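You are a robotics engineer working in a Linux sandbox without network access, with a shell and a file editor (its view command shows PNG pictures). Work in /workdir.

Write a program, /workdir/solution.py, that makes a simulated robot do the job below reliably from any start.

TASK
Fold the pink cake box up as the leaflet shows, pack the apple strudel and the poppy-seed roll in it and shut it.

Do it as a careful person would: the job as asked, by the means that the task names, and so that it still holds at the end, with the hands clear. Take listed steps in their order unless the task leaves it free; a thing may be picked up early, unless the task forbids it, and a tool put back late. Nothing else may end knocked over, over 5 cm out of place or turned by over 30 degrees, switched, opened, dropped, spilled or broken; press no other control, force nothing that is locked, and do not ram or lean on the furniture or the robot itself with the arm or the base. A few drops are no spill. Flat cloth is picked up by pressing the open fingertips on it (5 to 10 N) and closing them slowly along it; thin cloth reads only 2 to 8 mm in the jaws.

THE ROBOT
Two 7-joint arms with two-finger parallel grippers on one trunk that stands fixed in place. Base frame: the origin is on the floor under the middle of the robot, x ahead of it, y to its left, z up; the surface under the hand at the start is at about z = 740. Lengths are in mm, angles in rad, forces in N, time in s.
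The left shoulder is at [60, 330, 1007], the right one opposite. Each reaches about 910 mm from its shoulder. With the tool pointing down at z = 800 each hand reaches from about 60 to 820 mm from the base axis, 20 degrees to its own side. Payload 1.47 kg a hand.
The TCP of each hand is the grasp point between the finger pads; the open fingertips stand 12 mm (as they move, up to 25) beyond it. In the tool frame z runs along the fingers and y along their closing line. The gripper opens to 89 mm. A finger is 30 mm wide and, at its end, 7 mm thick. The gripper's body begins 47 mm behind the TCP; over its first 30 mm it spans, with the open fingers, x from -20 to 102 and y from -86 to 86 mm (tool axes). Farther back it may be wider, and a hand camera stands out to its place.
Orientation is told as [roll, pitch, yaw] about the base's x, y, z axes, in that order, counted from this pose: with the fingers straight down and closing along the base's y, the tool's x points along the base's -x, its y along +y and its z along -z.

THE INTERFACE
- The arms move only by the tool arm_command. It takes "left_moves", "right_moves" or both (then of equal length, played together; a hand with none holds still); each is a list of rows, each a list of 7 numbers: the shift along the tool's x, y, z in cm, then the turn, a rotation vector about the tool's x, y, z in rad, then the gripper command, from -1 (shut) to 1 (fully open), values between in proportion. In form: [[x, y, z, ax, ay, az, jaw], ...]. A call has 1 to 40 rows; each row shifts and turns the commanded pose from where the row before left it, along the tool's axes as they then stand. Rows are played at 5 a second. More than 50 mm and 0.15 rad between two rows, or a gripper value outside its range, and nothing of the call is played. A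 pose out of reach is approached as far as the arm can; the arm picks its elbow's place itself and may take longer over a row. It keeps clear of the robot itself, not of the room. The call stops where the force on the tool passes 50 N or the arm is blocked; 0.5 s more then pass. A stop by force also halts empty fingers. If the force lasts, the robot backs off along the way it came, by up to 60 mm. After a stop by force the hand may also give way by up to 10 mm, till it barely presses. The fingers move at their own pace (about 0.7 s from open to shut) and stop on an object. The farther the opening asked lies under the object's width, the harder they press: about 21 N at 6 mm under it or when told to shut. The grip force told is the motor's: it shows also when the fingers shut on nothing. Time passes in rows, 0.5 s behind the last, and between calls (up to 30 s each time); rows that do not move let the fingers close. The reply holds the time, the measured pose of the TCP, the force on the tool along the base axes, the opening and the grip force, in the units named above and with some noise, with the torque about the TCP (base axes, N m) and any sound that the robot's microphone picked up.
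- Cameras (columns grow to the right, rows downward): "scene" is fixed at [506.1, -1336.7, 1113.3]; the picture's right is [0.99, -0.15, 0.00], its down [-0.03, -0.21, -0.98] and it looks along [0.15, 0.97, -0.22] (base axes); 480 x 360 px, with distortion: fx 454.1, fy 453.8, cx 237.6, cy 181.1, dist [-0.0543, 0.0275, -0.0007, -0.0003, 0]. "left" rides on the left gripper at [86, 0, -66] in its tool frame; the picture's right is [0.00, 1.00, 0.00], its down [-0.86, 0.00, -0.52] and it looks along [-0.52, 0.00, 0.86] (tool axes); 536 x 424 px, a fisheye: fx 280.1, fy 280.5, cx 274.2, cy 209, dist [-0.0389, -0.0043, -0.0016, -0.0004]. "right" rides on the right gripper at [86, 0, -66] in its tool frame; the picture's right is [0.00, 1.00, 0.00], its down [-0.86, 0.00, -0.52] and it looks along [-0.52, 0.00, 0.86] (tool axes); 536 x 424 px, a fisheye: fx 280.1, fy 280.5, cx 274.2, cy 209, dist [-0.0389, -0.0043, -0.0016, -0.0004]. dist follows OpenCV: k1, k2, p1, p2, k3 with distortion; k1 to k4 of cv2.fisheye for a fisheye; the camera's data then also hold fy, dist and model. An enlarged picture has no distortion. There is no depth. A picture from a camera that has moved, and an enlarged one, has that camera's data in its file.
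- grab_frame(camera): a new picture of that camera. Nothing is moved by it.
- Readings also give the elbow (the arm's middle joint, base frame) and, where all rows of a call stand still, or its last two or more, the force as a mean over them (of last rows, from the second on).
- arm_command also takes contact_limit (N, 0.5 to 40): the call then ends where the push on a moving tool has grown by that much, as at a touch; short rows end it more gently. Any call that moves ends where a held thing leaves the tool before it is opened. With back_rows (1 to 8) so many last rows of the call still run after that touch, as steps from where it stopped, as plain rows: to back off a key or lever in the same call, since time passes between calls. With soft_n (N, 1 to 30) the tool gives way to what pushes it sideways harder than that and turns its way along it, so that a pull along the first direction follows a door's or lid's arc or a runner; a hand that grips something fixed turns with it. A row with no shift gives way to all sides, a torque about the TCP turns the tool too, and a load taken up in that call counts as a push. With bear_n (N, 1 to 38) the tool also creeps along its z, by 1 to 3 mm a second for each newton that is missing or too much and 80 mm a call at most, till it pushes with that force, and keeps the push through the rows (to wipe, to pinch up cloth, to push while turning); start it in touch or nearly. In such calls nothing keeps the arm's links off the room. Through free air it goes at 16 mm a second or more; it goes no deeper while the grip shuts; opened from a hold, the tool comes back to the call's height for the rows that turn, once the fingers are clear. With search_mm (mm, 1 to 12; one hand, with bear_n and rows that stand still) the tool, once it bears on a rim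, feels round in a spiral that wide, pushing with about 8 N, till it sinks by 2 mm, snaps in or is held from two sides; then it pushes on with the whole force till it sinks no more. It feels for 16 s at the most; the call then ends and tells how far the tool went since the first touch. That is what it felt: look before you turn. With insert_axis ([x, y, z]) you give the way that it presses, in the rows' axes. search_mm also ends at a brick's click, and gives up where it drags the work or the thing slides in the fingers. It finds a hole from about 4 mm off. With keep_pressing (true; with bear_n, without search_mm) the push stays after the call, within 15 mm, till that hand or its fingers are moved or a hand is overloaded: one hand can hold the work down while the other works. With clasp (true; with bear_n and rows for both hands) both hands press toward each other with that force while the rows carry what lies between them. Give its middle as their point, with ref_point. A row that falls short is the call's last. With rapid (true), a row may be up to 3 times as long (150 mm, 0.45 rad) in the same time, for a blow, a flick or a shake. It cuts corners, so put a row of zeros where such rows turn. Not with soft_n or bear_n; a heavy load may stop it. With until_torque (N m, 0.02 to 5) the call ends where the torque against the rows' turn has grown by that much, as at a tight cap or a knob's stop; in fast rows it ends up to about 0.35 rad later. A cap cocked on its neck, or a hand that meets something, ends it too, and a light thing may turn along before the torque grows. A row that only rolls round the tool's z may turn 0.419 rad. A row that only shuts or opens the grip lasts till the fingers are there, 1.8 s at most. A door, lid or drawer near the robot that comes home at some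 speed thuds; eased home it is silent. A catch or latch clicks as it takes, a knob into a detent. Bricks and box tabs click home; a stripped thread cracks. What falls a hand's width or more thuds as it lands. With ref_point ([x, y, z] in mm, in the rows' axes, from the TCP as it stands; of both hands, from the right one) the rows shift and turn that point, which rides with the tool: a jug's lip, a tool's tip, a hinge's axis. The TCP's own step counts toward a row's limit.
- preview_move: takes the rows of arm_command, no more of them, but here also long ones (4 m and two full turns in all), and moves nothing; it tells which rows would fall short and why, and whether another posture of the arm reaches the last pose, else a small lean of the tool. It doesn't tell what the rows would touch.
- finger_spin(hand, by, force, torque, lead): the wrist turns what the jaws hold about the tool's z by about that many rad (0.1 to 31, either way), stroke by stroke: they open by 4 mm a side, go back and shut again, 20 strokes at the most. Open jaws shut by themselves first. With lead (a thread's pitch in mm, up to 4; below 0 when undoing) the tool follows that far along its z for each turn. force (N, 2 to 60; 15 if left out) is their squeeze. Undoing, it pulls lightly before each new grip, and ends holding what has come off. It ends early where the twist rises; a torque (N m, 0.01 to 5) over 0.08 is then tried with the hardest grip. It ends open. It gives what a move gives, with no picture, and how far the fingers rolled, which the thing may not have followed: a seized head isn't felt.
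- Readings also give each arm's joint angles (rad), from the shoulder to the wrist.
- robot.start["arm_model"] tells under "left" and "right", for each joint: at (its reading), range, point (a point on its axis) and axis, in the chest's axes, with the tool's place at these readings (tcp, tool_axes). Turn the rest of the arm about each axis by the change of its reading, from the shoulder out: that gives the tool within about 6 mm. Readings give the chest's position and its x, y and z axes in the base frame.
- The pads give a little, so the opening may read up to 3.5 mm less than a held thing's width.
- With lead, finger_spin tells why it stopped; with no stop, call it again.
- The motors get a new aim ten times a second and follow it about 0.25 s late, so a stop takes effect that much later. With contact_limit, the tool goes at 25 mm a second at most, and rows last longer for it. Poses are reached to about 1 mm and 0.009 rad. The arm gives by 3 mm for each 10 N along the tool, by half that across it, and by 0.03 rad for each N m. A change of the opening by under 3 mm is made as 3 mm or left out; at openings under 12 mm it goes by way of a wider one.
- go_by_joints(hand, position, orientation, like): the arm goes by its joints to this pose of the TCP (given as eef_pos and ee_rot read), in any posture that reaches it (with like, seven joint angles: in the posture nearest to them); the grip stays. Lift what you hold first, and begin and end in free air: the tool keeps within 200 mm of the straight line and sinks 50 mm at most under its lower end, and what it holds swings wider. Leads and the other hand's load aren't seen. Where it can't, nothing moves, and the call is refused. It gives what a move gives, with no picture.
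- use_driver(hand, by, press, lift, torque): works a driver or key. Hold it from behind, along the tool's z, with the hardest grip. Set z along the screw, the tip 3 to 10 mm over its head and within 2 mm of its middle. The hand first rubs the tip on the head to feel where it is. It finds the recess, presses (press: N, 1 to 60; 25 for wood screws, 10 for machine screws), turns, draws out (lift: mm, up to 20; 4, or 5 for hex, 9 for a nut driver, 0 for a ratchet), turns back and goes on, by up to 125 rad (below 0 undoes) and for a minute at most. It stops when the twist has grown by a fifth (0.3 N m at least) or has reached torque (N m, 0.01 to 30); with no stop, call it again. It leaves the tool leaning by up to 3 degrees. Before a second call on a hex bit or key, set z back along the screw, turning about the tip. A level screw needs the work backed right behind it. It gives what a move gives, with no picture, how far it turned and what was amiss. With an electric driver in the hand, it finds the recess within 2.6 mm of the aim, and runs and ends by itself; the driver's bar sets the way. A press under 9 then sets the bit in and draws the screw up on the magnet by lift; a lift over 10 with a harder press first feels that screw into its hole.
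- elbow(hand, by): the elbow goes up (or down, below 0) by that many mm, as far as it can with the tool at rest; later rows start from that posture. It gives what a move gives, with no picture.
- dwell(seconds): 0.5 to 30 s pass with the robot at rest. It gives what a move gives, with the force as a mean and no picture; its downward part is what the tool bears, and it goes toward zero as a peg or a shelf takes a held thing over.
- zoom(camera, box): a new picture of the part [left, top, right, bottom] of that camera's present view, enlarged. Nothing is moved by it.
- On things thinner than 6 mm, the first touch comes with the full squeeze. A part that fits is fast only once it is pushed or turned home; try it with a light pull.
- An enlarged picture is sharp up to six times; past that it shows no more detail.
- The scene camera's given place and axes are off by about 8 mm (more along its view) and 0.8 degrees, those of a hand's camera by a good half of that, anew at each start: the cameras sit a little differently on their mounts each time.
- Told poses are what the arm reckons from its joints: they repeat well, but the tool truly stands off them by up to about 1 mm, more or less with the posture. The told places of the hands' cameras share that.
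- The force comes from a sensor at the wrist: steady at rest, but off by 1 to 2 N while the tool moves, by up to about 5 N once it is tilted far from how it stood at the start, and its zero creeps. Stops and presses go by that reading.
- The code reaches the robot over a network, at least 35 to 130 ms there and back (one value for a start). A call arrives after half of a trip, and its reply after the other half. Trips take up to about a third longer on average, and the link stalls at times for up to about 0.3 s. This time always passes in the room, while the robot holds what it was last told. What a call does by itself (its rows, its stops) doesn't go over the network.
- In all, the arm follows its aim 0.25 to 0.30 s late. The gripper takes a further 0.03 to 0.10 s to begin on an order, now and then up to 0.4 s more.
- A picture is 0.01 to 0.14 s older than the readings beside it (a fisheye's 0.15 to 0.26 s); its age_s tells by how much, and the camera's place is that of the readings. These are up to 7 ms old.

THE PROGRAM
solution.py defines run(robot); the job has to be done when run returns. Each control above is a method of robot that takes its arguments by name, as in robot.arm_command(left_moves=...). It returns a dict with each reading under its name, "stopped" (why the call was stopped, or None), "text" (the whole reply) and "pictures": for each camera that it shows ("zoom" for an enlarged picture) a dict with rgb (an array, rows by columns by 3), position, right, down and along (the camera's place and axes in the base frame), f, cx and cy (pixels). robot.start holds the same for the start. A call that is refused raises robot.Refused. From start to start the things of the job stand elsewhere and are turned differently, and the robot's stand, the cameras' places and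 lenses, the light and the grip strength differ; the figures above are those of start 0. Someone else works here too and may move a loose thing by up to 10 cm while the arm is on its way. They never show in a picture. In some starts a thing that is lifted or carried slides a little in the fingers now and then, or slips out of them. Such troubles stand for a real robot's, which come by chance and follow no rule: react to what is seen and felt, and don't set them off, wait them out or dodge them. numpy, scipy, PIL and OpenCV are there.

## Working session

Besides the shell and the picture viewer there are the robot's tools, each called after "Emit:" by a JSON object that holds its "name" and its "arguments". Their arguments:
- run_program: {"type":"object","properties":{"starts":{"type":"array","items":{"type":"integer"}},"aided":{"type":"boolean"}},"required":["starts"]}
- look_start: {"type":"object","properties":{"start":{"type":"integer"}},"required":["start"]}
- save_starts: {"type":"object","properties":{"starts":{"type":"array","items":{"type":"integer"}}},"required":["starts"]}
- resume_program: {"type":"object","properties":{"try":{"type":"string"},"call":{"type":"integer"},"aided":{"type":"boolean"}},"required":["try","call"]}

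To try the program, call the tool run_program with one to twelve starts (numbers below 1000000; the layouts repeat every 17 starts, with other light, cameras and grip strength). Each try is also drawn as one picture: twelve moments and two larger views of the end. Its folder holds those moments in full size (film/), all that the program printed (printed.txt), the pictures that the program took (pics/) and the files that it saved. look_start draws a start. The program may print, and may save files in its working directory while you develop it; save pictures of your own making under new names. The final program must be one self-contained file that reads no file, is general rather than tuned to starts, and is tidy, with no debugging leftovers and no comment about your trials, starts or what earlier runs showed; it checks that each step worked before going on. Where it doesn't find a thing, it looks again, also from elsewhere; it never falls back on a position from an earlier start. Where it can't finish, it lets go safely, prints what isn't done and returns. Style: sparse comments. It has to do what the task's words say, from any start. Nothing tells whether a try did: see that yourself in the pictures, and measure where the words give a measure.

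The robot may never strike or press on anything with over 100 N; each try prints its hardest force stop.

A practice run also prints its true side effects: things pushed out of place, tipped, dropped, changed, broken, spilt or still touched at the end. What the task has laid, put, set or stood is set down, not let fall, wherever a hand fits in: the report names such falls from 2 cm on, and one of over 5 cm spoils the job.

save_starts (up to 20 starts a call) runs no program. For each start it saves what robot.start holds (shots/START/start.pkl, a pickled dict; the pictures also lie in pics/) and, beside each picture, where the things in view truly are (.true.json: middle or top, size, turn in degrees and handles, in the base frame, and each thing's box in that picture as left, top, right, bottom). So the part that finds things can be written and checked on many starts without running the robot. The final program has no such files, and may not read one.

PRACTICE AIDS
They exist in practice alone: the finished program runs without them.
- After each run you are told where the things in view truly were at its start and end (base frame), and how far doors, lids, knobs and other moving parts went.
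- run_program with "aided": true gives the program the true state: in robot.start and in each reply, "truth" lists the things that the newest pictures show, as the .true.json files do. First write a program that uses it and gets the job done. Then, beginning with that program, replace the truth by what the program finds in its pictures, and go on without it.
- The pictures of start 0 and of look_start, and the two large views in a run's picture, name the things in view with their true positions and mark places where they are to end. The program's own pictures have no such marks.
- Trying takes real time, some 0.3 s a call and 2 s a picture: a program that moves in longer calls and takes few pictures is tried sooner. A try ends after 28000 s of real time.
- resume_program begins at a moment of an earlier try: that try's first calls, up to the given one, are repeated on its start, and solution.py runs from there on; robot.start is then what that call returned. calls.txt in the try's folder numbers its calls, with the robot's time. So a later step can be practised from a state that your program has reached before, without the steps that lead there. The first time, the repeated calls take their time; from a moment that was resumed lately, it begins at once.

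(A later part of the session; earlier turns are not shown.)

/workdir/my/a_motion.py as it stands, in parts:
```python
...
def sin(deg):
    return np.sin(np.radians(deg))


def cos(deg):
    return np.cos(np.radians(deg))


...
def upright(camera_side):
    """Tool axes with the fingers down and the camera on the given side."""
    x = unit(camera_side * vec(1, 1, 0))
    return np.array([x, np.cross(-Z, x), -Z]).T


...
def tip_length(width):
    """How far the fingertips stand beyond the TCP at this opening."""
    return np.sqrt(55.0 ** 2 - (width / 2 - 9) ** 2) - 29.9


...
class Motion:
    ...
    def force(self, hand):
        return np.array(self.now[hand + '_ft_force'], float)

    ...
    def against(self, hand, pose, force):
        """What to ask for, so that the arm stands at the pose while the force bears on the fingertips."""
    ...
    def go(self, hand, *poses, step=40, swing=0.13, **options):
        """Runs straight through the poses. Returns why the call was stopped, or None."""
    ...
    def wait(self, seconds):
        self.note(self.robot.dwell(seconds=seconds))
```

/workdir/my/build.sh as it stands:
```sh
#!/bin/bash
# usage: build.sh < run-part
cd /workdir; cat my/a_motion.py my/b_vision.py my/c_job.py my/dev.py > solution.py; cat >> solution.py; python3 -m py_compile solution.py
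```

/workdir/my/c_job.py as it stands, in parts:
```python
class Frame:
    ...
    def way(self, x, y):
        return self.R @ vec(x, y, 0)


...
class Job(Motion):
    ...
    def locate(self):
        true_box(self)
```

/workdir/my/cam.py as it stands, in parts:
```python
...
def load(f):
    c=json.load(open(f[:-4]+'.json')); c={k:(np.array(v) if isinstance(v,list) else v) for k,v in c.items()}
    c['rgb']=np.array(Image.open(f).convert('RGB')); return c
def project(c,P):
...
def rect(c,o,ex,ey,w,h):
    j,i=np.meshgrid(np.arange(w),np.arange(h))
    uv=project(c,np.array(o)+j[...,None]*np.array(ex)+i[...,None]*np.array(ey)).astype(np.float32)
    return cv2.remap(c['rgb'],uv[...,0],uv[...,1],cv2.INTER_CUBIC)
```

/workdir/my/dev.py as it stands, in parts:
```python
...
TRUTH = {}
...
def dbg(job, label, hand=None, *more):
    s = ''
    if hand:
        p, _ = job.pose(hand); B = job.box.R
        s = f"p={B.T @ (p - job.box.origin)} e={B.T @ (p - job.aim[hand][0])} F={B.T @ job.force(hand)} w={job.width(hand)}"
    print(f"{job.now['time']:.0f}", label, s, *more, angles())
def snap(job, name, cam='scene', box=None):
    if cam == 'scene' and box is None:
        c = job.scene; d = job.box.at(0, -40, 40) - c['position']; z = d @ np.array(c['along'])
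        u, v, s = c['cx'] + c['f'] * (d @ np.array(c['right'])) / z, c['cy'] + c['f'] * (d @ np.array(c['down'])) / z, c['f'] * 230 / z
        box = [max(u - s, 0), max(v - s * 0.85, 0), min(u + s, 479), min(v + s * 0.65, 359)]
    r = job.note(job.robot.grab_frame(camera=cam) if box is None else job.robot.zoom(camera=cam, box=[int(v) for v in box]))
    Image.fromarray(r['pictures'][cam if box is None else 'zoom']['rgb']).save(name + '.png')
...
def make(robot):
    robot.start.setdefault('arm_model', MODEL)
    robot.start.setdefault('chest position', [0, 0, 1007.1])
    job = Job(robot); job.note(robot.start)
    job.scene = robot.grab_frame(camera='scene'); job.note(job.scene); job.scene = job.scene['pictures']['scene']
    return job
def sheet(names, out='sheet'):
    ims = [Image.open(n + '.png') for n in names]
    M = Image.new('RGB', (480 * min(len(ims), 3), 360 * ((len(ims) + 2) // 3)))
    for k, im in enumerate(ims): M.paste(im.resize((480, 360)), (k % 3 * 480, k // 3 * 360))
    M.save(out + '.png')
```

Emit:
{"name": "resume_program", "arguments": {"try": "047_start8", "call": 168, "aided": true}}

```text
start 8: the program ran to its end; ended at 372 s after 19 calls; force stops 0; side effects: cake box lid is still touched; picture: runs/048_start8/film.png
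truly, at the start (base frame, mm): pink cake box middle [637.0, -379.0, 741.0], turned 139.0 degrees; apple strudel middle [598.0, 17.0, 769.0], turned 93.0 degrees; pink cake box inside top [636.0, -380.0, 743.0], turned 139.0 degrees; poppy-seed roll middle [594.0, 101.0, 769.0], turned 93.0 degrees; cooling board middle [596.0, 59.0, 747.0], turned 93.0 degrees; pink cake box right back ear middle [471.0, -394.0, 741.0], turned to 0.0 degrees (shut 90.0, open 0.0); pink cake box right side middle [550.0, -303.0, 741.0], turned to 0.0 degrees (shut 90.0, open 0.0); pink cake box right lid wing middle [401.0, -491.0, 741.0], turned to 0.0 degrees (shut 90.0, open 0.0); pink cake box back wall middle [558.0, -470.0, 741.0], turned to -0.0 degrees (shut 90.0, open 0.0); pink cake box right front ear middle [630.0, -210.0, 741.0], turned to -0.0 degrees (shut 90.0, open 0.0); pink cake box lid middle [483.0, -558.0, 741.0], turned to 0.0 degrees (shut 90.0, open 0.0); pink cake box front wall middle [716.0, -287.0, 741.0], turned to -0.0 degrees (shut 90.0, open 0.0)
truly, at the end (base frame, mm): pink cake box middle [524.0, -155.0, 741.0], turned -180.0 degrees; apple strudel middle [525.0, -198.0, 758.0], turned 90.0 degrees; pink cake box inside top [524.0, -157.0, 743.0], turned -180.0 degrees; poppy-seed roll middle [524.0, -123.0, 758.0], turned 90.0 degrees; pink cake box lid middle [524.0, -201.0, 854.0], turned to 58.4 degrees (shut 90.0, open 0.0); pink cake box right lid wing middle [436.0, -186.0, 844.0], turned to 88.0 degrees (shut 90.0, open 0.0); pink cake box left lid wing middle [612.0, -185.0, 844.0], turned to 88.0 degrees (shut 90.0, open 0.0); pink cake box wall top middle [524.0, -62.0, 789.0], turned to 94.0 degrees (shut 90.0, open 0.0); pink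 cake box front wall middle [524.0, -58.0, 766.0], turned to 89.4 degrees (shut 90.0, open 0.0); pink cake box inner wall middle [524.0, -66.0, 765.0], turned to 85.1 degrees (shut 90.0, open 0.0); pink cake box left front ear middle [586.0, -62.0, 766.0], turned to 89.6 degrees (shut 90.0, open 0.0); pink cake box back wall middle [524.0, -258.0, 765.0], turned to 74.9 degrees (shut 90.0, open 0.0); pink cake box right back ear middle [460.0, -249.0, 765.0], turned to 88.7 degrees (shut 90.0, open 0.0); pink cake box left back ear middle [589.0, -249.0, 765.0], turned to 88.6 degrees (shut 90.0, open 0.0); pink cake box right side middle [433.0, -155.0, 766.0], turned to 90.1 degrees (shut 90.0, open 0.0); cooling board middle [596.0, 59.0, 747.0], turned 93.0 degrees
truly, parts that move: pink cake box right back ear turns from 90 (shut) to 0 (open) degrees: 0 at the start, 0 to 90 on the way, 88.7 at the end; pink cake box right side turns from 90 (shut) to 0 (open) degrees: 0 at the start, 0 to 90.1 on the way, 90.1 at the end; pink cake box right lid wing turns from 90 (shut) to 0 (open) degrees: 0 at the start, 0 to 88 on the way, 88 at the end; pink cake box back wall turns from 90 (shut) to 0 (open) degrees: -0 at the start, -0 to 90.5 on the way, 74.9 at the end; pink cake box right front ear turns from 90 (shut) to 0 (open) degrees: -0 at the start, -0 to -0 on the way, -0 at the end; pink cake box lid turns from 90 (shut) to 0 (open) degrees: 0 at the start, 0 to 89.5 on the way, 58.4 at the end; pink cake box front wall turns from 90 (shut) to 0 (open) degrees: -0 at the start, -0 to 89.4 on the way, 89.4 at the end; pink cake box wall top turns from 90 (shut) to 0 (open) degrees: 94.1 at the start, 94 to 94.1 on the way, 94 at the end
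354 lid up p=[   0.  -166.    80.4] e=[ 0.  -0.3  0.1] F=[-0.9 -1.1  0.1] w=0.0 walltop=94 lidflap=101 innerwall=85 fwall=89 Lfear=90 lid=36 Rside=90 Lside=90 Rlidwing=88 Llidwing=88 Rbear=88 Lbear=86 bwall=43 |524 -157 0
356 wall up p=[   0.1 -131.7   96.7] e=[ 0.1 -0.1  0.3] F=[-0.1 -2.   0.5] w=0.0 lid=42 Lbear=88 bwall=65 |524 -157 0
358 wall up p=[   0.2 -110.1   99.4] e=[0.2 0.1 0.2] F=[-0.7 -1.6  0.3] w=0.0 lid=46 bwall=77 |524 -157 0
359 wall up p=[  0.  -92.5  98.4] e=[ 0.  -0.4  0.7] F=[ 0.3 -1.6  1. ] w=0.0 lid=49 bwall=86 |524 -157 0
360 wall up p=[ -0.4 -80.   95.3] e=[-0.4  0.4  0.5] F=[-1.1 -1.5  1.6] w=0.0 lid=56 Rbear=90 Lbear=90 bwall=90 |524 -156 0
362 lid down p=[  0.1 -68.3  89.1] e=[ 0.1 -0.3  0.4] F=[-0.7 -1.7  2.2] w=0.0 lid=70 |524 -155 0
363 lid down p=[  0.2 -58.9  81.9] e=[ 0.2 -0.2  0.2] F=[-0.4 -1.1  1.8] w=0.0 lid=82 |524 -155 0
364 lid down p=[  0.4 -54.   75.3] e=[0.4 0.  0.9] F=[-0.8 -0.6  2.7] w=0.0 lid=90 |524 -155 0
366 free p=[ -0.8 -34.5 167.8] e=[-0.8 -0.1  0.5] F=[-0.4 -1.1  0.2] w=0.0 lid=58 bwall=75 |524 -155 0
372 end   |524 -155 0
```

```bash
cd /workdir; tail -9 runs/048_start8/calls.txt; my/build.sh <<'EOF'
def run(robot):
    job=make(robot); job.locate()
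    R=upright(job.box.way(0,-1))
    at=lambda y,z,f=0: job.against('right',(job.box.at(0,y,z+tip_length(0)),R,0),f*Z)
    job.go('right',at(-20,52),at(60,52),step=15); dbg(job,'front','right')
    job.go('right',*[at(60,50,f) for f in (5,10,15,20,20)]); dbg(job,'pressed','right'); snap(job,'f1')
    job.wait(30); dbg(job,'waited','right')
    for z in (52,55,60,70,90,130,200):
        job.go('right',at(60,z),at(60,z)); dbg(job,'up','right')
    snap(job,'f2'); sheet(['f1','f2'])
EOF
```

```text
179 360.0 s zoom
180 361.5 s arm_command
181 362.9 s arm_command
182 364.2 s arm_command
183 364.3 s zoom
184 365.6 s arm_command
185 366.9 s arm_command
186 372.4 s dwell
187 372.5 s zoom
```

Emit:
{"name": "resume_program", "arguments": {"try": "048_start8", "call": 183, "aided": true}}

```text
start 8: the program ran to its end; ended at 406 s after 13 calls; force stops 0; side effects: none; picture: runs/049_start8/film.png
truly, at the start (base frame, mm): pink cake box middle [637.0, -379.0, 741.0], turned 139.0 degrees; apple strudel middle [598.0, 17.0, 769.0], turned 93.0 degrees; pink cake box inside top [636.0, -380.0, 743.0], turned 139.0 degrees; poppy-seed roll middle [594.0, 101.0, 769.0], turned 93.0 degrees; cooling board middle [596.0, 59.0, 747.0], turned 93.0 degrees; pink cake box right back ear middle [471.0, -394.0, 741.0], turned to 0.0 degrees (shut 90.0, open 0.0); pink cake box right side middle [550.0, -303.0, 741.0], turned to 0.0 degrees (shut 90.0, open 0.0); pink cake box right lid wing middle [401.0, -491.0, 741.0], turned to 0.0 degrees (shut 90.0, open 0.0); pink cake box back wall middle [558.0, -470.0, 741.0], turned to -0.0 degrees (shut 90.0, open 0.0); pink cake box right front ear middle [630.0, -210.0, 741.0], turned to -0.0 degrees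 (shut 90.0, open 0.0); pink cake box lid middle [483.0, -558.0, 741.0], turned to 0.0 degrees (shut 90.0, open 0.0); pink cake box front wall middle [716.0, -287.0, 741.0], turned to -0.0 degrees (shut 90.0, open 0.0)
truly, at the end (base frame, mm): pink cake box middle [524.0, -155.0, 741.0], turned -180.0 degrees; apple strudel middle [525.0, -198.0, 758.0], turned 90.0 degrees; pink cake box inside top [524.0, -157.0, 743.0], turned -180.0 degrees; poppy-seed roll middle [524.0, -123.0, 758.0], turned 90.0 degrees; pink cake box wall top middle [524.0, -62.0, 789.0], turned to 93.6 degrees (shut 90.0, open 0.0); pink cake box front wall middle [524.0, -59.0, 766.0], turned to 89.4 degrees (shut 90.0, open 0.0); pink cake box inner wall middle [524.0, -66.0, 765.0], turned to 85.5 degrees (shut 90.0, open 0.0); pink cake box lid flap middle [524.0, -76.0, 809.0], turned to 100.9 degrees (shut 90.0, open 0.0); pink cake box left front ear middle [586.0, -62.0, 766.0], turned to 89.6 degrees (shut 90.0, open 0.0); cooling board middle [596.0, 59.0, 747.0], turned 93.0 degrees; pink cake box lid middle [524.0, -166.0, 809.0], turned to 81.5 degrees (shut 90.0, open 0.0); pink cake box left lid wing middle [612.0, -158.0, 791.0], turned to 87.9 degrees (shut 90.0, open 0.0); pink cake box right lid wing middle [436.0, -159.0, 791.0], turned to 87.9 degrees (shut 90.0, open 0.0); pink cake box left side middle [616.0, -155.0, 766.0], turned to 89.9 degrees (shut 90.0, open 0.0); pink cake box right side middle [433.0, -156.0, 766.0], turned to 90.1 degrees (shut 90.0, open 0.0); pink cake box back wall middle [524.0, -254.0, 766.0], turned to 86.2 degrees (shut 90.0, open 0.0)
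truly, parts that move: pink cake box right back ear turns from 90 (shut) to 0 (open) degrees: 0 at the start, 0 to 90 on the way, 90 at the end; pink cake box right side turns from 90 (shut) to 0 (open) degrees: 0 at the start, 0 to 90.1 on the way, 90.1 at the end; pink cake box right lid wing turns from 90 (shut) to 0 (open) degrees: 0 at the start, 0 to 88 on the way, 87.9 at the end; pink cake box back wall turns from 90 (shut) to 0 (open) degrees: -0 at the start, -0 to 90.5 on the way, 86.2 at the end; pink cake box right front ear turns from 90 (shut) to 0 (open) degrees: -0 at the start, -0 to -0 on the way, -0 at the end; pink cake box lid turns from 90 (shut) to 0 (open) degrees: 0 at the start, 0 to 91.9 on the way, 81.5 at the end; pink cake box front wall turns from 90 (shut) to 0 (open) degrees: -0 at the start, -0 to 89.4 on the way, 89.4 at the end; pink cake box wall top turns from 90 (shut) to 0 (open) degrees: 94.1 at the start, 93.6 to 94.1 on the way, 93.6 at the end
367 front p=[ 0.  60.  75.2] e=[ 0.   0.  -1.2] F=[-0.8 -0.5  0.5] w=0.0 walltop=94 fwall=89 innerwall=86 lidflap=101 lid=90 bwall=90 Lfear=90 Lbear=90 Rbear=90 Llidwing=88 Rlidwing=88 Lside=90 Rside=90 |524 -155 0
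368 pressed p=[-1.8 59.  68.8] e=[3.3 2.1 8.4] F=[-0.8  0.2 14.6] w=0.0 lid=92 |524 -155 0
399 waited p=[-1.8 58.9 68.7] e=[3.3 2.  8.3] F=[-0.4  0.2 14.2] w=0.0 lidflap=103 |524 -155 0
400 up p=[ 0.  59.9 75.4] e=[ 0.  -0.1 -1. ] F=[-0.2 -0.4  0.3] w=0.0 lidflap=101 lid=90 |524 -155 0
401 up p=[-0.2 59.9 78.5] e=[-0.2 -0.1 -0.9] F=[-0.4 -0.3  0.2] w=0.0  |524 -155 0
402 up p=[ 0.1 59.8 83.5] e=[ 0.1 -0.2 -0.9] F=[-0.2 -0.3  0.4] w=0.0 bwall=88 |524 -155 0
403 up p=[-0.5 59.8 93.3] e=[-0.5 -0.2 -1.1] F=[-0.3 -0.2  0.2] w=0.0 lid=87 |524 -155 0
404 up p=[ -0.2  59.4 113.2] e=[-0.2 -0.6 -1.2] F=[-0.4 -0.5  0. ] w=0.0 lid=82 bwall=86 |524 -155 0
405 up p=[ -0.1  59.5 153.6] e=[-0.1 -0.5 -0.8] F=[-0.4 -0.3 -0.2] w=0.0  |524 -155 0
406 up p=[ -0.8  59.5 223.4] e=[-0.8 -0.5 -1. ] F=[-0.2 -0.3  0.1] w=0.0  |524 -155 0
```

```bash
cd /workdir; tail -1 runs/049_start8/calls.txt; my/build.sh <<'EOF'
def run(robot):
    job=make(robot); job.locate()
    R=upright(job.box.way(0,-1))
    at=lambda y,z,f=0: job.against('right',(job.box.at(0,y,z+tip_length(0)),R,0),f*Z)
    def show(l): print(l, TRUTH['lid']['now'], TRUTH['back wall']['now'], TRUTH['lid flap']['now'], job.force('right'))
    job.wait(20); snap(job,'f1'); show('idle')
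    for t in (1,30,90):
        job.go('right',at(60,100),at(60,50),*[at(60,46,f) for f in (5,10,10)],step=15)
        for _ in range(max(t//30,1)): job.wait(min(t,30))
        job.go('right',at(60,52),at(60,130),step=4); job.wait(2); snap(job,'f2'); show(t)
    sheet(['f1','f2'])
EOF
```

```text
196 406.1 s zoom
```

Emit:
{"name": "resume_program", "arguments": {"try": "049_start8", "call": 196, "aided": true}}

```text
start 8: the program ran to its end; ended at 583 s after 20 calls; force stops 0; side effects: none; picture: runs/050_start8/film.png
truly, at the start (base frame, mm): pink cake box middle [637.0, -379.0, 741.0], turned 139.0 degrees; apple strudel middle [598.0, 17.0, 769.0], turned 93.0 degrees; pink cake box inside top [636.0, -380.0, 743.0], turned 139.0 degrees; poppy-seed roll middle [594.0, 101.0, 769.0], turned 93.0 degrees; cooling board middle [596.0, 59.0, 747.0], turned 93.0 degrees; pink cake box right back ear middle [471.0, -394.0, 741.0], turned to 0.0 degrees (shut 90.0, open 0.0); pink cake box right side middle [550.0, -303.0, 741.0], turned to 0.0 degrees (shut 90.0, open 0.0); pink cake box right lid wing middle [401.0, -491.0, 741.0], turned to 0.0 degrees (shut 90.0, open 0.0); pink cake box back wall middle [558.0, -470.0, 741.0], turned to -0.0 degrees (shut 90.0, open 0.0); pink cake box right front ear middle [630.0, -210.0, 741.0], turned to -0.0 degrees (shut 90.0, open 0.0); pink cake box lid middle [483.0, -558.0, 741.0], turned to 0.0 degrees (shut 90.0, open 0.0); pink cake box front wall middle [716.0, -287.0, 741.0], turned to -0.0 degrees (shut 90.0, open 0.0)
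truly, at the end (base frame, mm): pink cake box middle [525.0, -156.0, 741.0], turned -180.0 degrees; pink cake box inside top [525.0, -157.0, 743.0], turned -180.0 degrees; pink cake box wall top middle [525.0, -62.0, 789.0], turned to 93.4 degrees (shut 90.0, open 0.0); pink cake box front wall middle [525.0, -59.0, 766.0], turned to 89.4 degrees (shut 90.0, open 0.0); pink cake box inner wall middle [525.0, -66.0, 765.0], turned to 85.7 degrees (shut 90.0, open 0.0); pink cake box lid flap middle [525.0, -75.0, 763.0], turned to 101.0 degrees (shut 90.0, open 0.0); cooling board middle [596.0, 59.0, 747.0], turned 93.0 degrees; pink cake box lid middle [525.0, -162.0, 786.0], turned to 93.4 degrees (shut 90.0, open 0.0); pink cake box right side middle [434.0, -156.0, 766.0], turned to 90.0 degrees (shut 90.0, open 0.0); pink cake box right lid wing middle [437.0, -160.0, 767.0], turned to 87.8 degrees (shut 90.0, open 0.0); pink cake box left side middle [617.0, -155.0, 766.0], turned to 89.8 degrees (shut 90.0, open 0.0); pink cake box left lid wing middle [613.0, -159.0, 767.0], turned to 87.8 degrees (shut 90.0, open 0.0); pink cake box back wall middle [525.0, -253.0, 766.0], turned to 88.8 degrees (shut 90.0, open 0.0); pink cake box right back ear middle [461.0, -249.0, 765.0], turned to 89.5 degrees (shut 90.0, open 0.0)
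truly, parts that move: pink cake box right back ear turns from 90 (shut) to 0 (open) degrees: 0 at the start, 0 to 89.5 on the way, 89.5 at the end; pink cake box right side turns from 90 (shut) to 0 (open) degrees: 0 at the start, 0 to 90.1 on the way, 90 at the end; pink cake box right lid wing turns from 90 (shut) to 0 (open) degrees: 0 at the start, 0 to 88 on the way, 87.8 at the end; pink cake box back wall turns from 90 (shut) to 0 (open) degrees: -0 at the start, -0 to 90.5 on the way, 88.8 at the end; pink cake box right front ear turns from 90 (shut) to 0 (open) degrees: -0 at the start, -0 to -0 on the way, -0 at the end; pink cake box lid turns from 90 (shut) to 0 (open) degrees: 0 at the start, 0 to 94.6 on the way, 93.4 at the end; pink cake box front wall turns from 90 (shut) to 0 (open) degrees: -0 at the start, -0 to 89.4 on the way, 89.4 at the end; pink cake box wall top turns from 90 (shut) to 0 (open) degrees: 94 at the start, 93.4 to 94 on the way, 93.4 at the end
idle 81.5 86.2 100.9 [-0.3 -0.5  0. ]
1 84.5 86.6 101.0 [-0.4 -0.4 -0.1]
30 87.6 86.9 100.9 [-0.4 -0.4 -0.1]
90 93.4 88.8 101.0 [-0.3 -0.2 -0.2]
```

View /workdir/runs/050_start8/sheet.png

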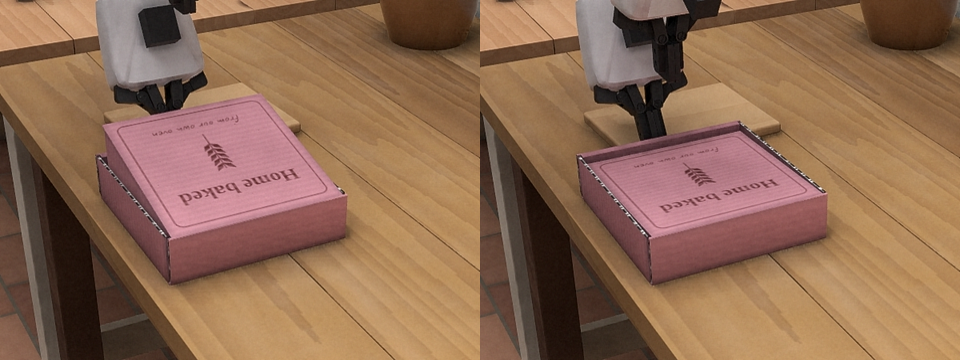

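View /workdir/my/leaf.png

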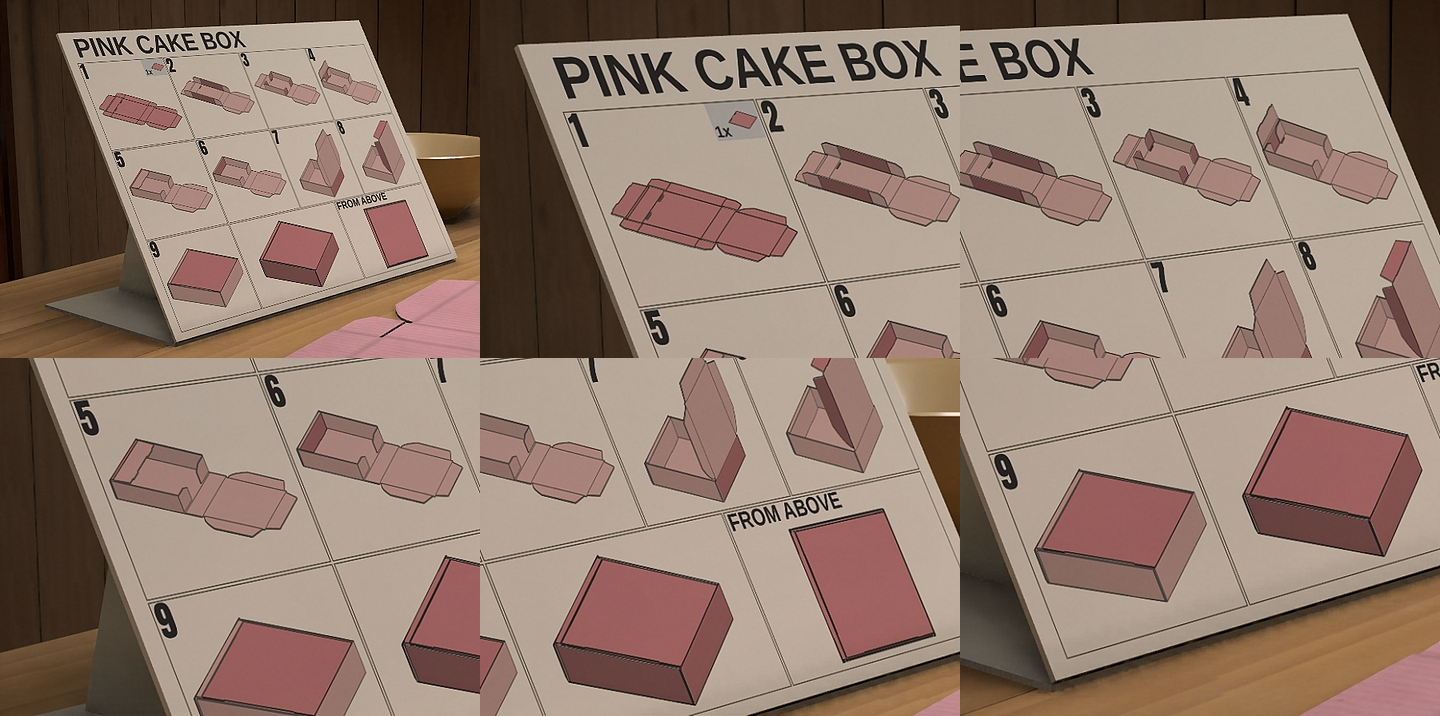

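```bash
cd /workdir; cat > my/data.py <<'EOF'
import sys,json,pickle,os,numpy as np
sys.path.insert(0,'/workdir/my')
def start(i):
    s=pickle.load(open(f'/workdir/shots/{i}/start.pkl','rb')); T={}
    for c in ['scene','left','right']:
        for t in json.load(open(f'/workdir/shots/{i}/pics/000_{c}.true.json'))['things']: T[t['name']]=t
    return s,T
def starts(): return sorted(int(d) for d in os.listdir('/workdir/shots'))
EOF
python3 - <<'EOF'
import sys; sys.path.insert(0,'my')
from data import *; from cam import *
np.set_printoptions(precision=2,suppress=True,linewidth=220)
for i in range(17):
    s,T=start(i); b=T['pink cake box']; psi=np.radians(b['yaw']-180)
    ex=np.array([np.cos(psi),np.sin(psi),0]); ey=np.array([-np.sin(psi),np.cos(psi),0]); o=np.array([*b['centre'][:2],743.])
    line=f'{i:2d} sc{np.round(s["pictures"]["scene"]["position"])}'
    for c in ('scene','right'):
        cam={k:(np.array(v) if isinstance(v,list) else v) for k,v in s['pictures'][c].items()}
        def samp(P):
            uv=project(cam,P).round().astype(int); h,w=cam['rgb'].shape[:2]
            ok=(uv[:,0]>=0)&(uv[:,0]<w)&(uv[:,1]>=0)&(uv[:,1]<h)
            return cam['rgb'][uv[ok,1],uv[ok,0]].astype(float)
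        r=np.random.RandomState(0)
        P=o+r.uniform(-70,70,(400,1))*ex+r.uniform(-300,150,(400,1))*ey
        W=o+r.choice([-1,1],(400,1))*r.uniform(150,170,(400,1))*ex+r.uniform(-300,150,(400,1))*ey
        for A in (samp(P),samp(W)):
            m=np.median(A,0); line+=f' | {m[1]:3.0f} {np.log(m[0]/m[1]):.2f} {np.log(m[2]/m[1]):5.2f}'
        if c=='right':
            m=np.median(cam['rgb'][412:420,240:300].reshape(-1,3),0); line+=f' | w {m[1]:3.0f} {np.log(m[0]/m[1]):.2f} {np.log(m[2]/m[1]):5.2f}'
    print(line)
EOF
```

```text
 0 sc[  506. -1337.  1113.] | 101 0.35  0.07 |  87 0.29 -0.37 | 131 0.35  0.07 | 113 0.30 -0.37 | w 113 0.12 -0.04
 1 sc[ 530.  734. 1178.] | 148 0.33  0.08 | 118 0.27 -0.35 | 133 0.32  0.08 | 106 0.27 -0.38 | w 101 0.14 -0.08
 2 sc[   95. -1006.  1171.] | 137 0.33  0.08 | 120 0.28 -0.37 | 185 0.31  0.09 | 168 0.17 -0.31 | w 190 0.05  0.02
 3 sc[   35. -1242.  1328.] | 114 0.37  0.04 |  94 0.34 -0.42 | 149 0.35  0.06 | 127 0.30 -0.39 | w 154 0.08 -0.03
 4 sc[ -154. -1145.  1111.] | 118 0.30  0.09 | 102 0.24 -0.36 | 120 0.31  0.07 | 104 0.25 -0.38 | w  92 0.18 -0.02
 5 sc[  735. -1133.  1121.] | 141 0.32  0.01 | 108 0.27 -0.36 | 186 0.29  0.09 | 146 0.24 -0.34 | w 139 0.18 -0.01
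 6 sc[  648. -1293.  1093.] | 119 0.35  0.09 | 105 0.29 -0.32 | 107 0.35  0.09 |  94 0.29 -0.37 | w  96 0.09 -0.01
 7 sc[ 162.  683. 1075.] | 153 0.34  0.04 | 137 0.27 -0.41 | 153 0.33  0.04 | 135 0.26 -0.43 | w 142 0.18 -0.06
 8 sc[  153. -1046.  1261.] | 169 0.32  0.07 | 139 0.26 -0.38 | 176 0.30  0.07 | 148 0.25 -0.35 | w 128 0.08 -0.01
 9 sc[ 539. 1128. 1077.] | 116 0.32  0.13 | 102 0.27 -0.31 | 120 0.32  0.16 | 107 0.25 -0.28 | w 115 0.05  0.08
10 sc[-158. -806. 1268.] | 140 0.29  0.15 | 110 0.28 -0.26 | 155 0.32  0.13 | 126 0.29 -0.27 | w 200 0.06  0.01
11 sc[ 266. -872. 1262.] | 169 0.27  0.10 | 140 0.21 -0.34 | 155 0.28  0.08 | 135 0.20 -0.34 | w 117 0.07 -0.04
12 sc[ 563. -996. 1300.] | 140 0.33  0.13 | 127 0.24 -0.30 | 175 0.28  0.16 | 155 0.21 -0.27 | w 108 0.19  0.04
13 sc[ 227. -880. 1103.] | 103 0.37  0.06 |  87 0.32 -0.42 | 131 0.34  0.06 | 111 0.28 -0.39 | w 168 0.07 -0.07
14 sc[  54. -905. 1342.] | 144 0.36  0.07 | 124 0.30 -0.38 | 131 0.37  0.08 | 110 0.32 -0.37 | w 111 0.13 -0.03
15 sc[  122. -1262.  1298.] | 167 0.34  0.06 | 138 0.30 -0.39 | 178 0.29  0.07 | 148 0.24 -0.39 | w 110 0.23 -0.05
16 sc[ -57. -833. 1170.] | 128 0.31  0.08 | 113 0.26 -0.38 | 145 0.28  0.08 | 118 0.23 -0.34 | w 154 0.01  0.01
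```

View /workdir/my/all_left_0.png

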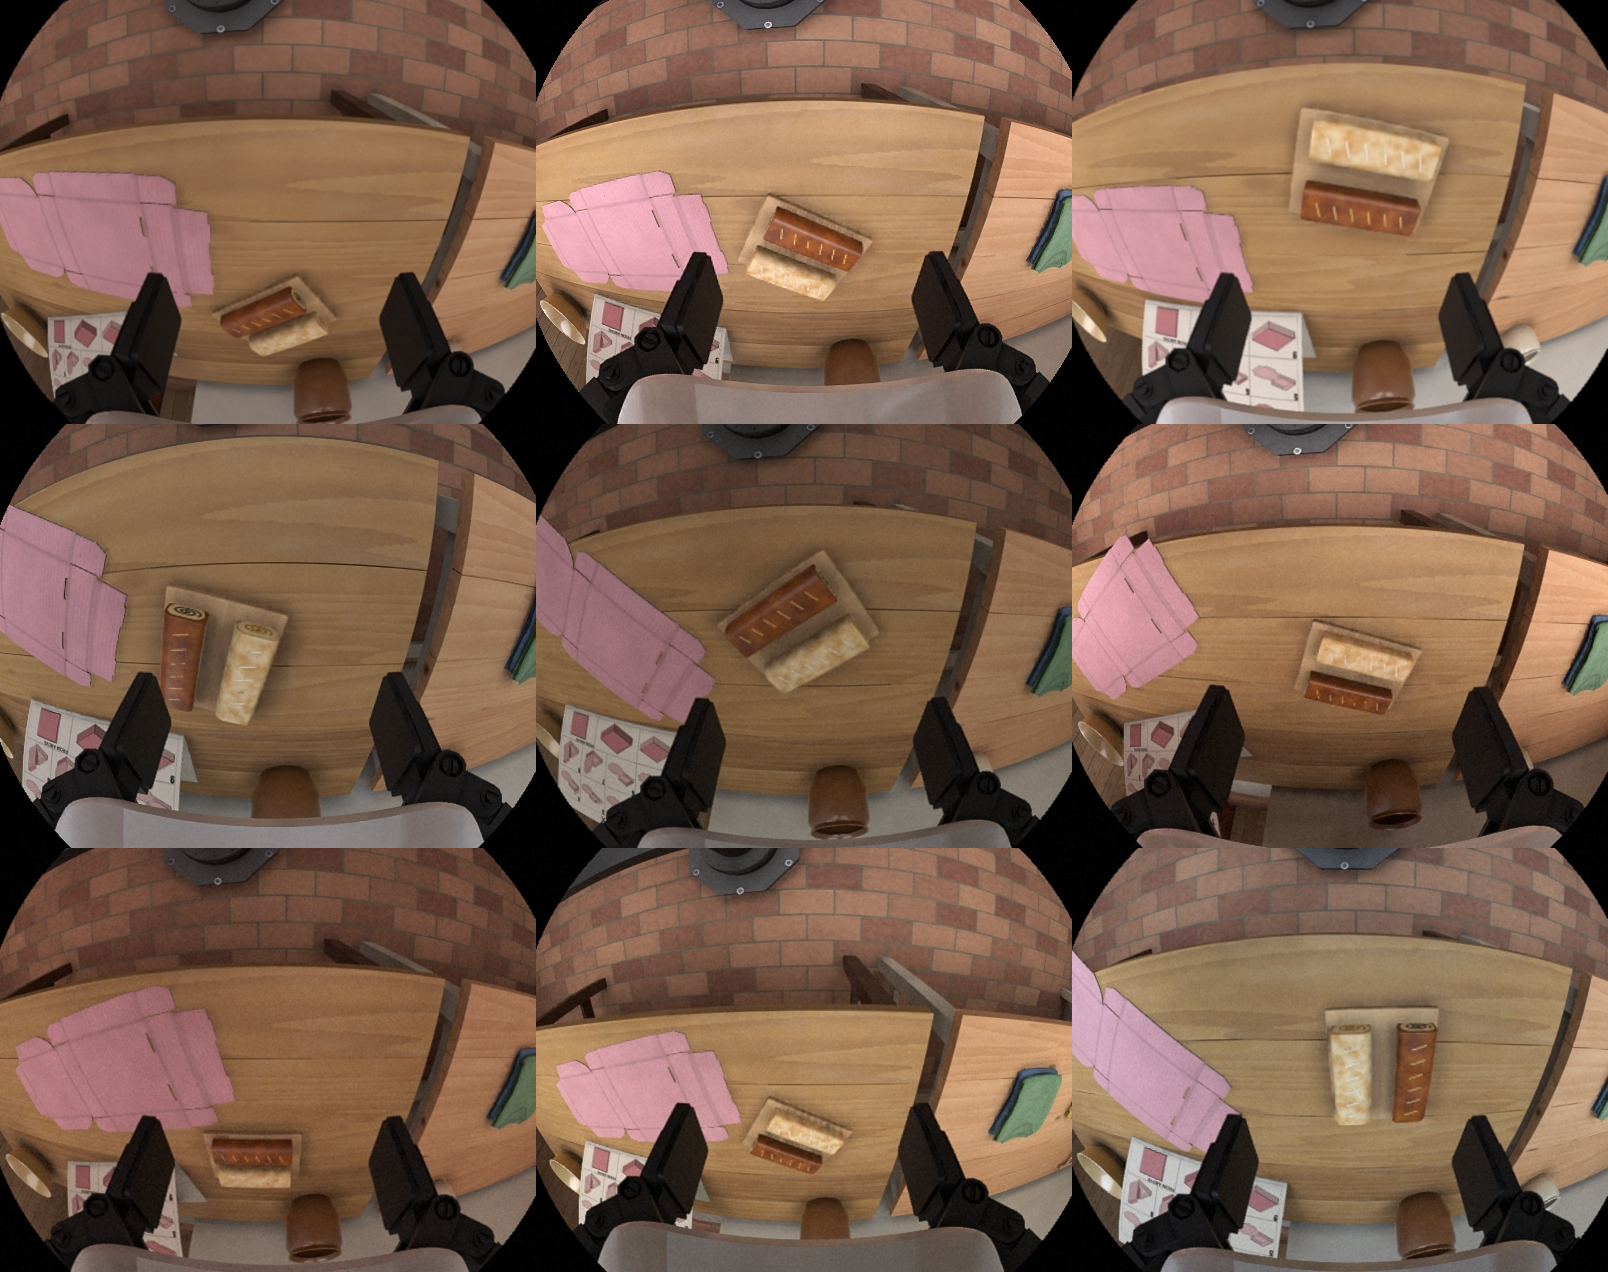

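```bash
cd /workdir; python3 - <<'EOF'
import sys; sys.path.insert(0,'my')
from data import *; from cam import *
from scipy import ndimage
for i in range(17):
    s,T=start(i); b=T['pink cake box']; bo=T['cooling board']
    cam={k:(np.array(v) if isinstance(v,list) else v) for k,v in s['pictures']['left'].items()}
    im=rect(cam,[250,-100,740],[0,2,0],[1,0,0],200,350).astype(float)
    r=np.median(np.log((im[...,0]+1)/(im[...,1]+1)),1); g=ndimage.gaussian_filter1d(r,2,order=1); e=250+np.argmin(g)
    a=np.radians(bo['yaw']); u=np.array([np.cos(a),np.sin(a)]); v=np.array([-u[1],u[0]])
    C=np.array([np.array(bo['centre'][:2])+sx*bo['size'][0]/2*u+sy*bo['size'][1]/2*v for sx in(-1,1) for sy in(-1,1)]); k=C[:,1].argmin()
    line=f"{i:2d} e={e} box {b['centre'][:2]} board {bo['size']} ymin {C[k].round()}"
    for n in('apple strudel','poppy-seed roll'):
        t=T[n]; d=np.array(t['centre'][:2])-[60,330]; ang=(t['yaw']+90-np.degrees(np.arctan2(d[1],d[0]))+90)%180-90
        line+=f" | {t['centre'][:2]} d={np.linalg.norm(d):.0f} off={ang:.0f}"
    print(line)
from PIL import Image
ims=[Image.open(f'runs/047_start8/{n}.png') for n in('a','p','p2')]
M=Image.new('RGB',(536*3,424))
for k,im in enumerate(ims): M.paste(im,(k*536,0))
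M.save('my/m.png')
EOF
```

```text
 0 e=412 box [607.0, -113.0] board [150.0, 190.0, 14.0] ymin [758.  65.] | [800.0, 210.0] d=750 off=-46 | [731.0, 162.0] d=692 off=-41
 1 e=405 box [656.0, -212.0] board [150.0, 190.0, 14.0] ymin [680.  17.] | [693.0, 117.0] d=668 off=82 | [619.0, 155.0] d=586 off=80
 2 e=366 box [652.0, -252.0] board [150.0, 190.0, 14.0] ymin [559.  38.] | [463.0, 154.0] d=440 off=-77 | [545.0, 138.0] d=522 off=-79
 3 e=398 box [570.0, -228.0] board [150.0, 190.0, 14.0] ymin [755.  -1.] | [696.0, 137.0] d=665 off=1 | [672.0, 57.0] d=670 off=8
 4 e=363 box [573.0, -182.0] board [150.0, 190.0, 14.0] ymin [523.  46.] | [565.0, 192.0] d=524 off=-40 | [496.0, 143.0] d=474 off=-32
 5 e=404 box [564.0, -291.0] board [150.0, 190.0, 14.0] ymin [697.  83.] | [613.0, 208.0] d=566 off=85 | [693.0, 184.0] d=650 off=86Traceback (most recent call last):
  File "<stdin>", line 5, in <module>
KeyError: 'cooling board'
```

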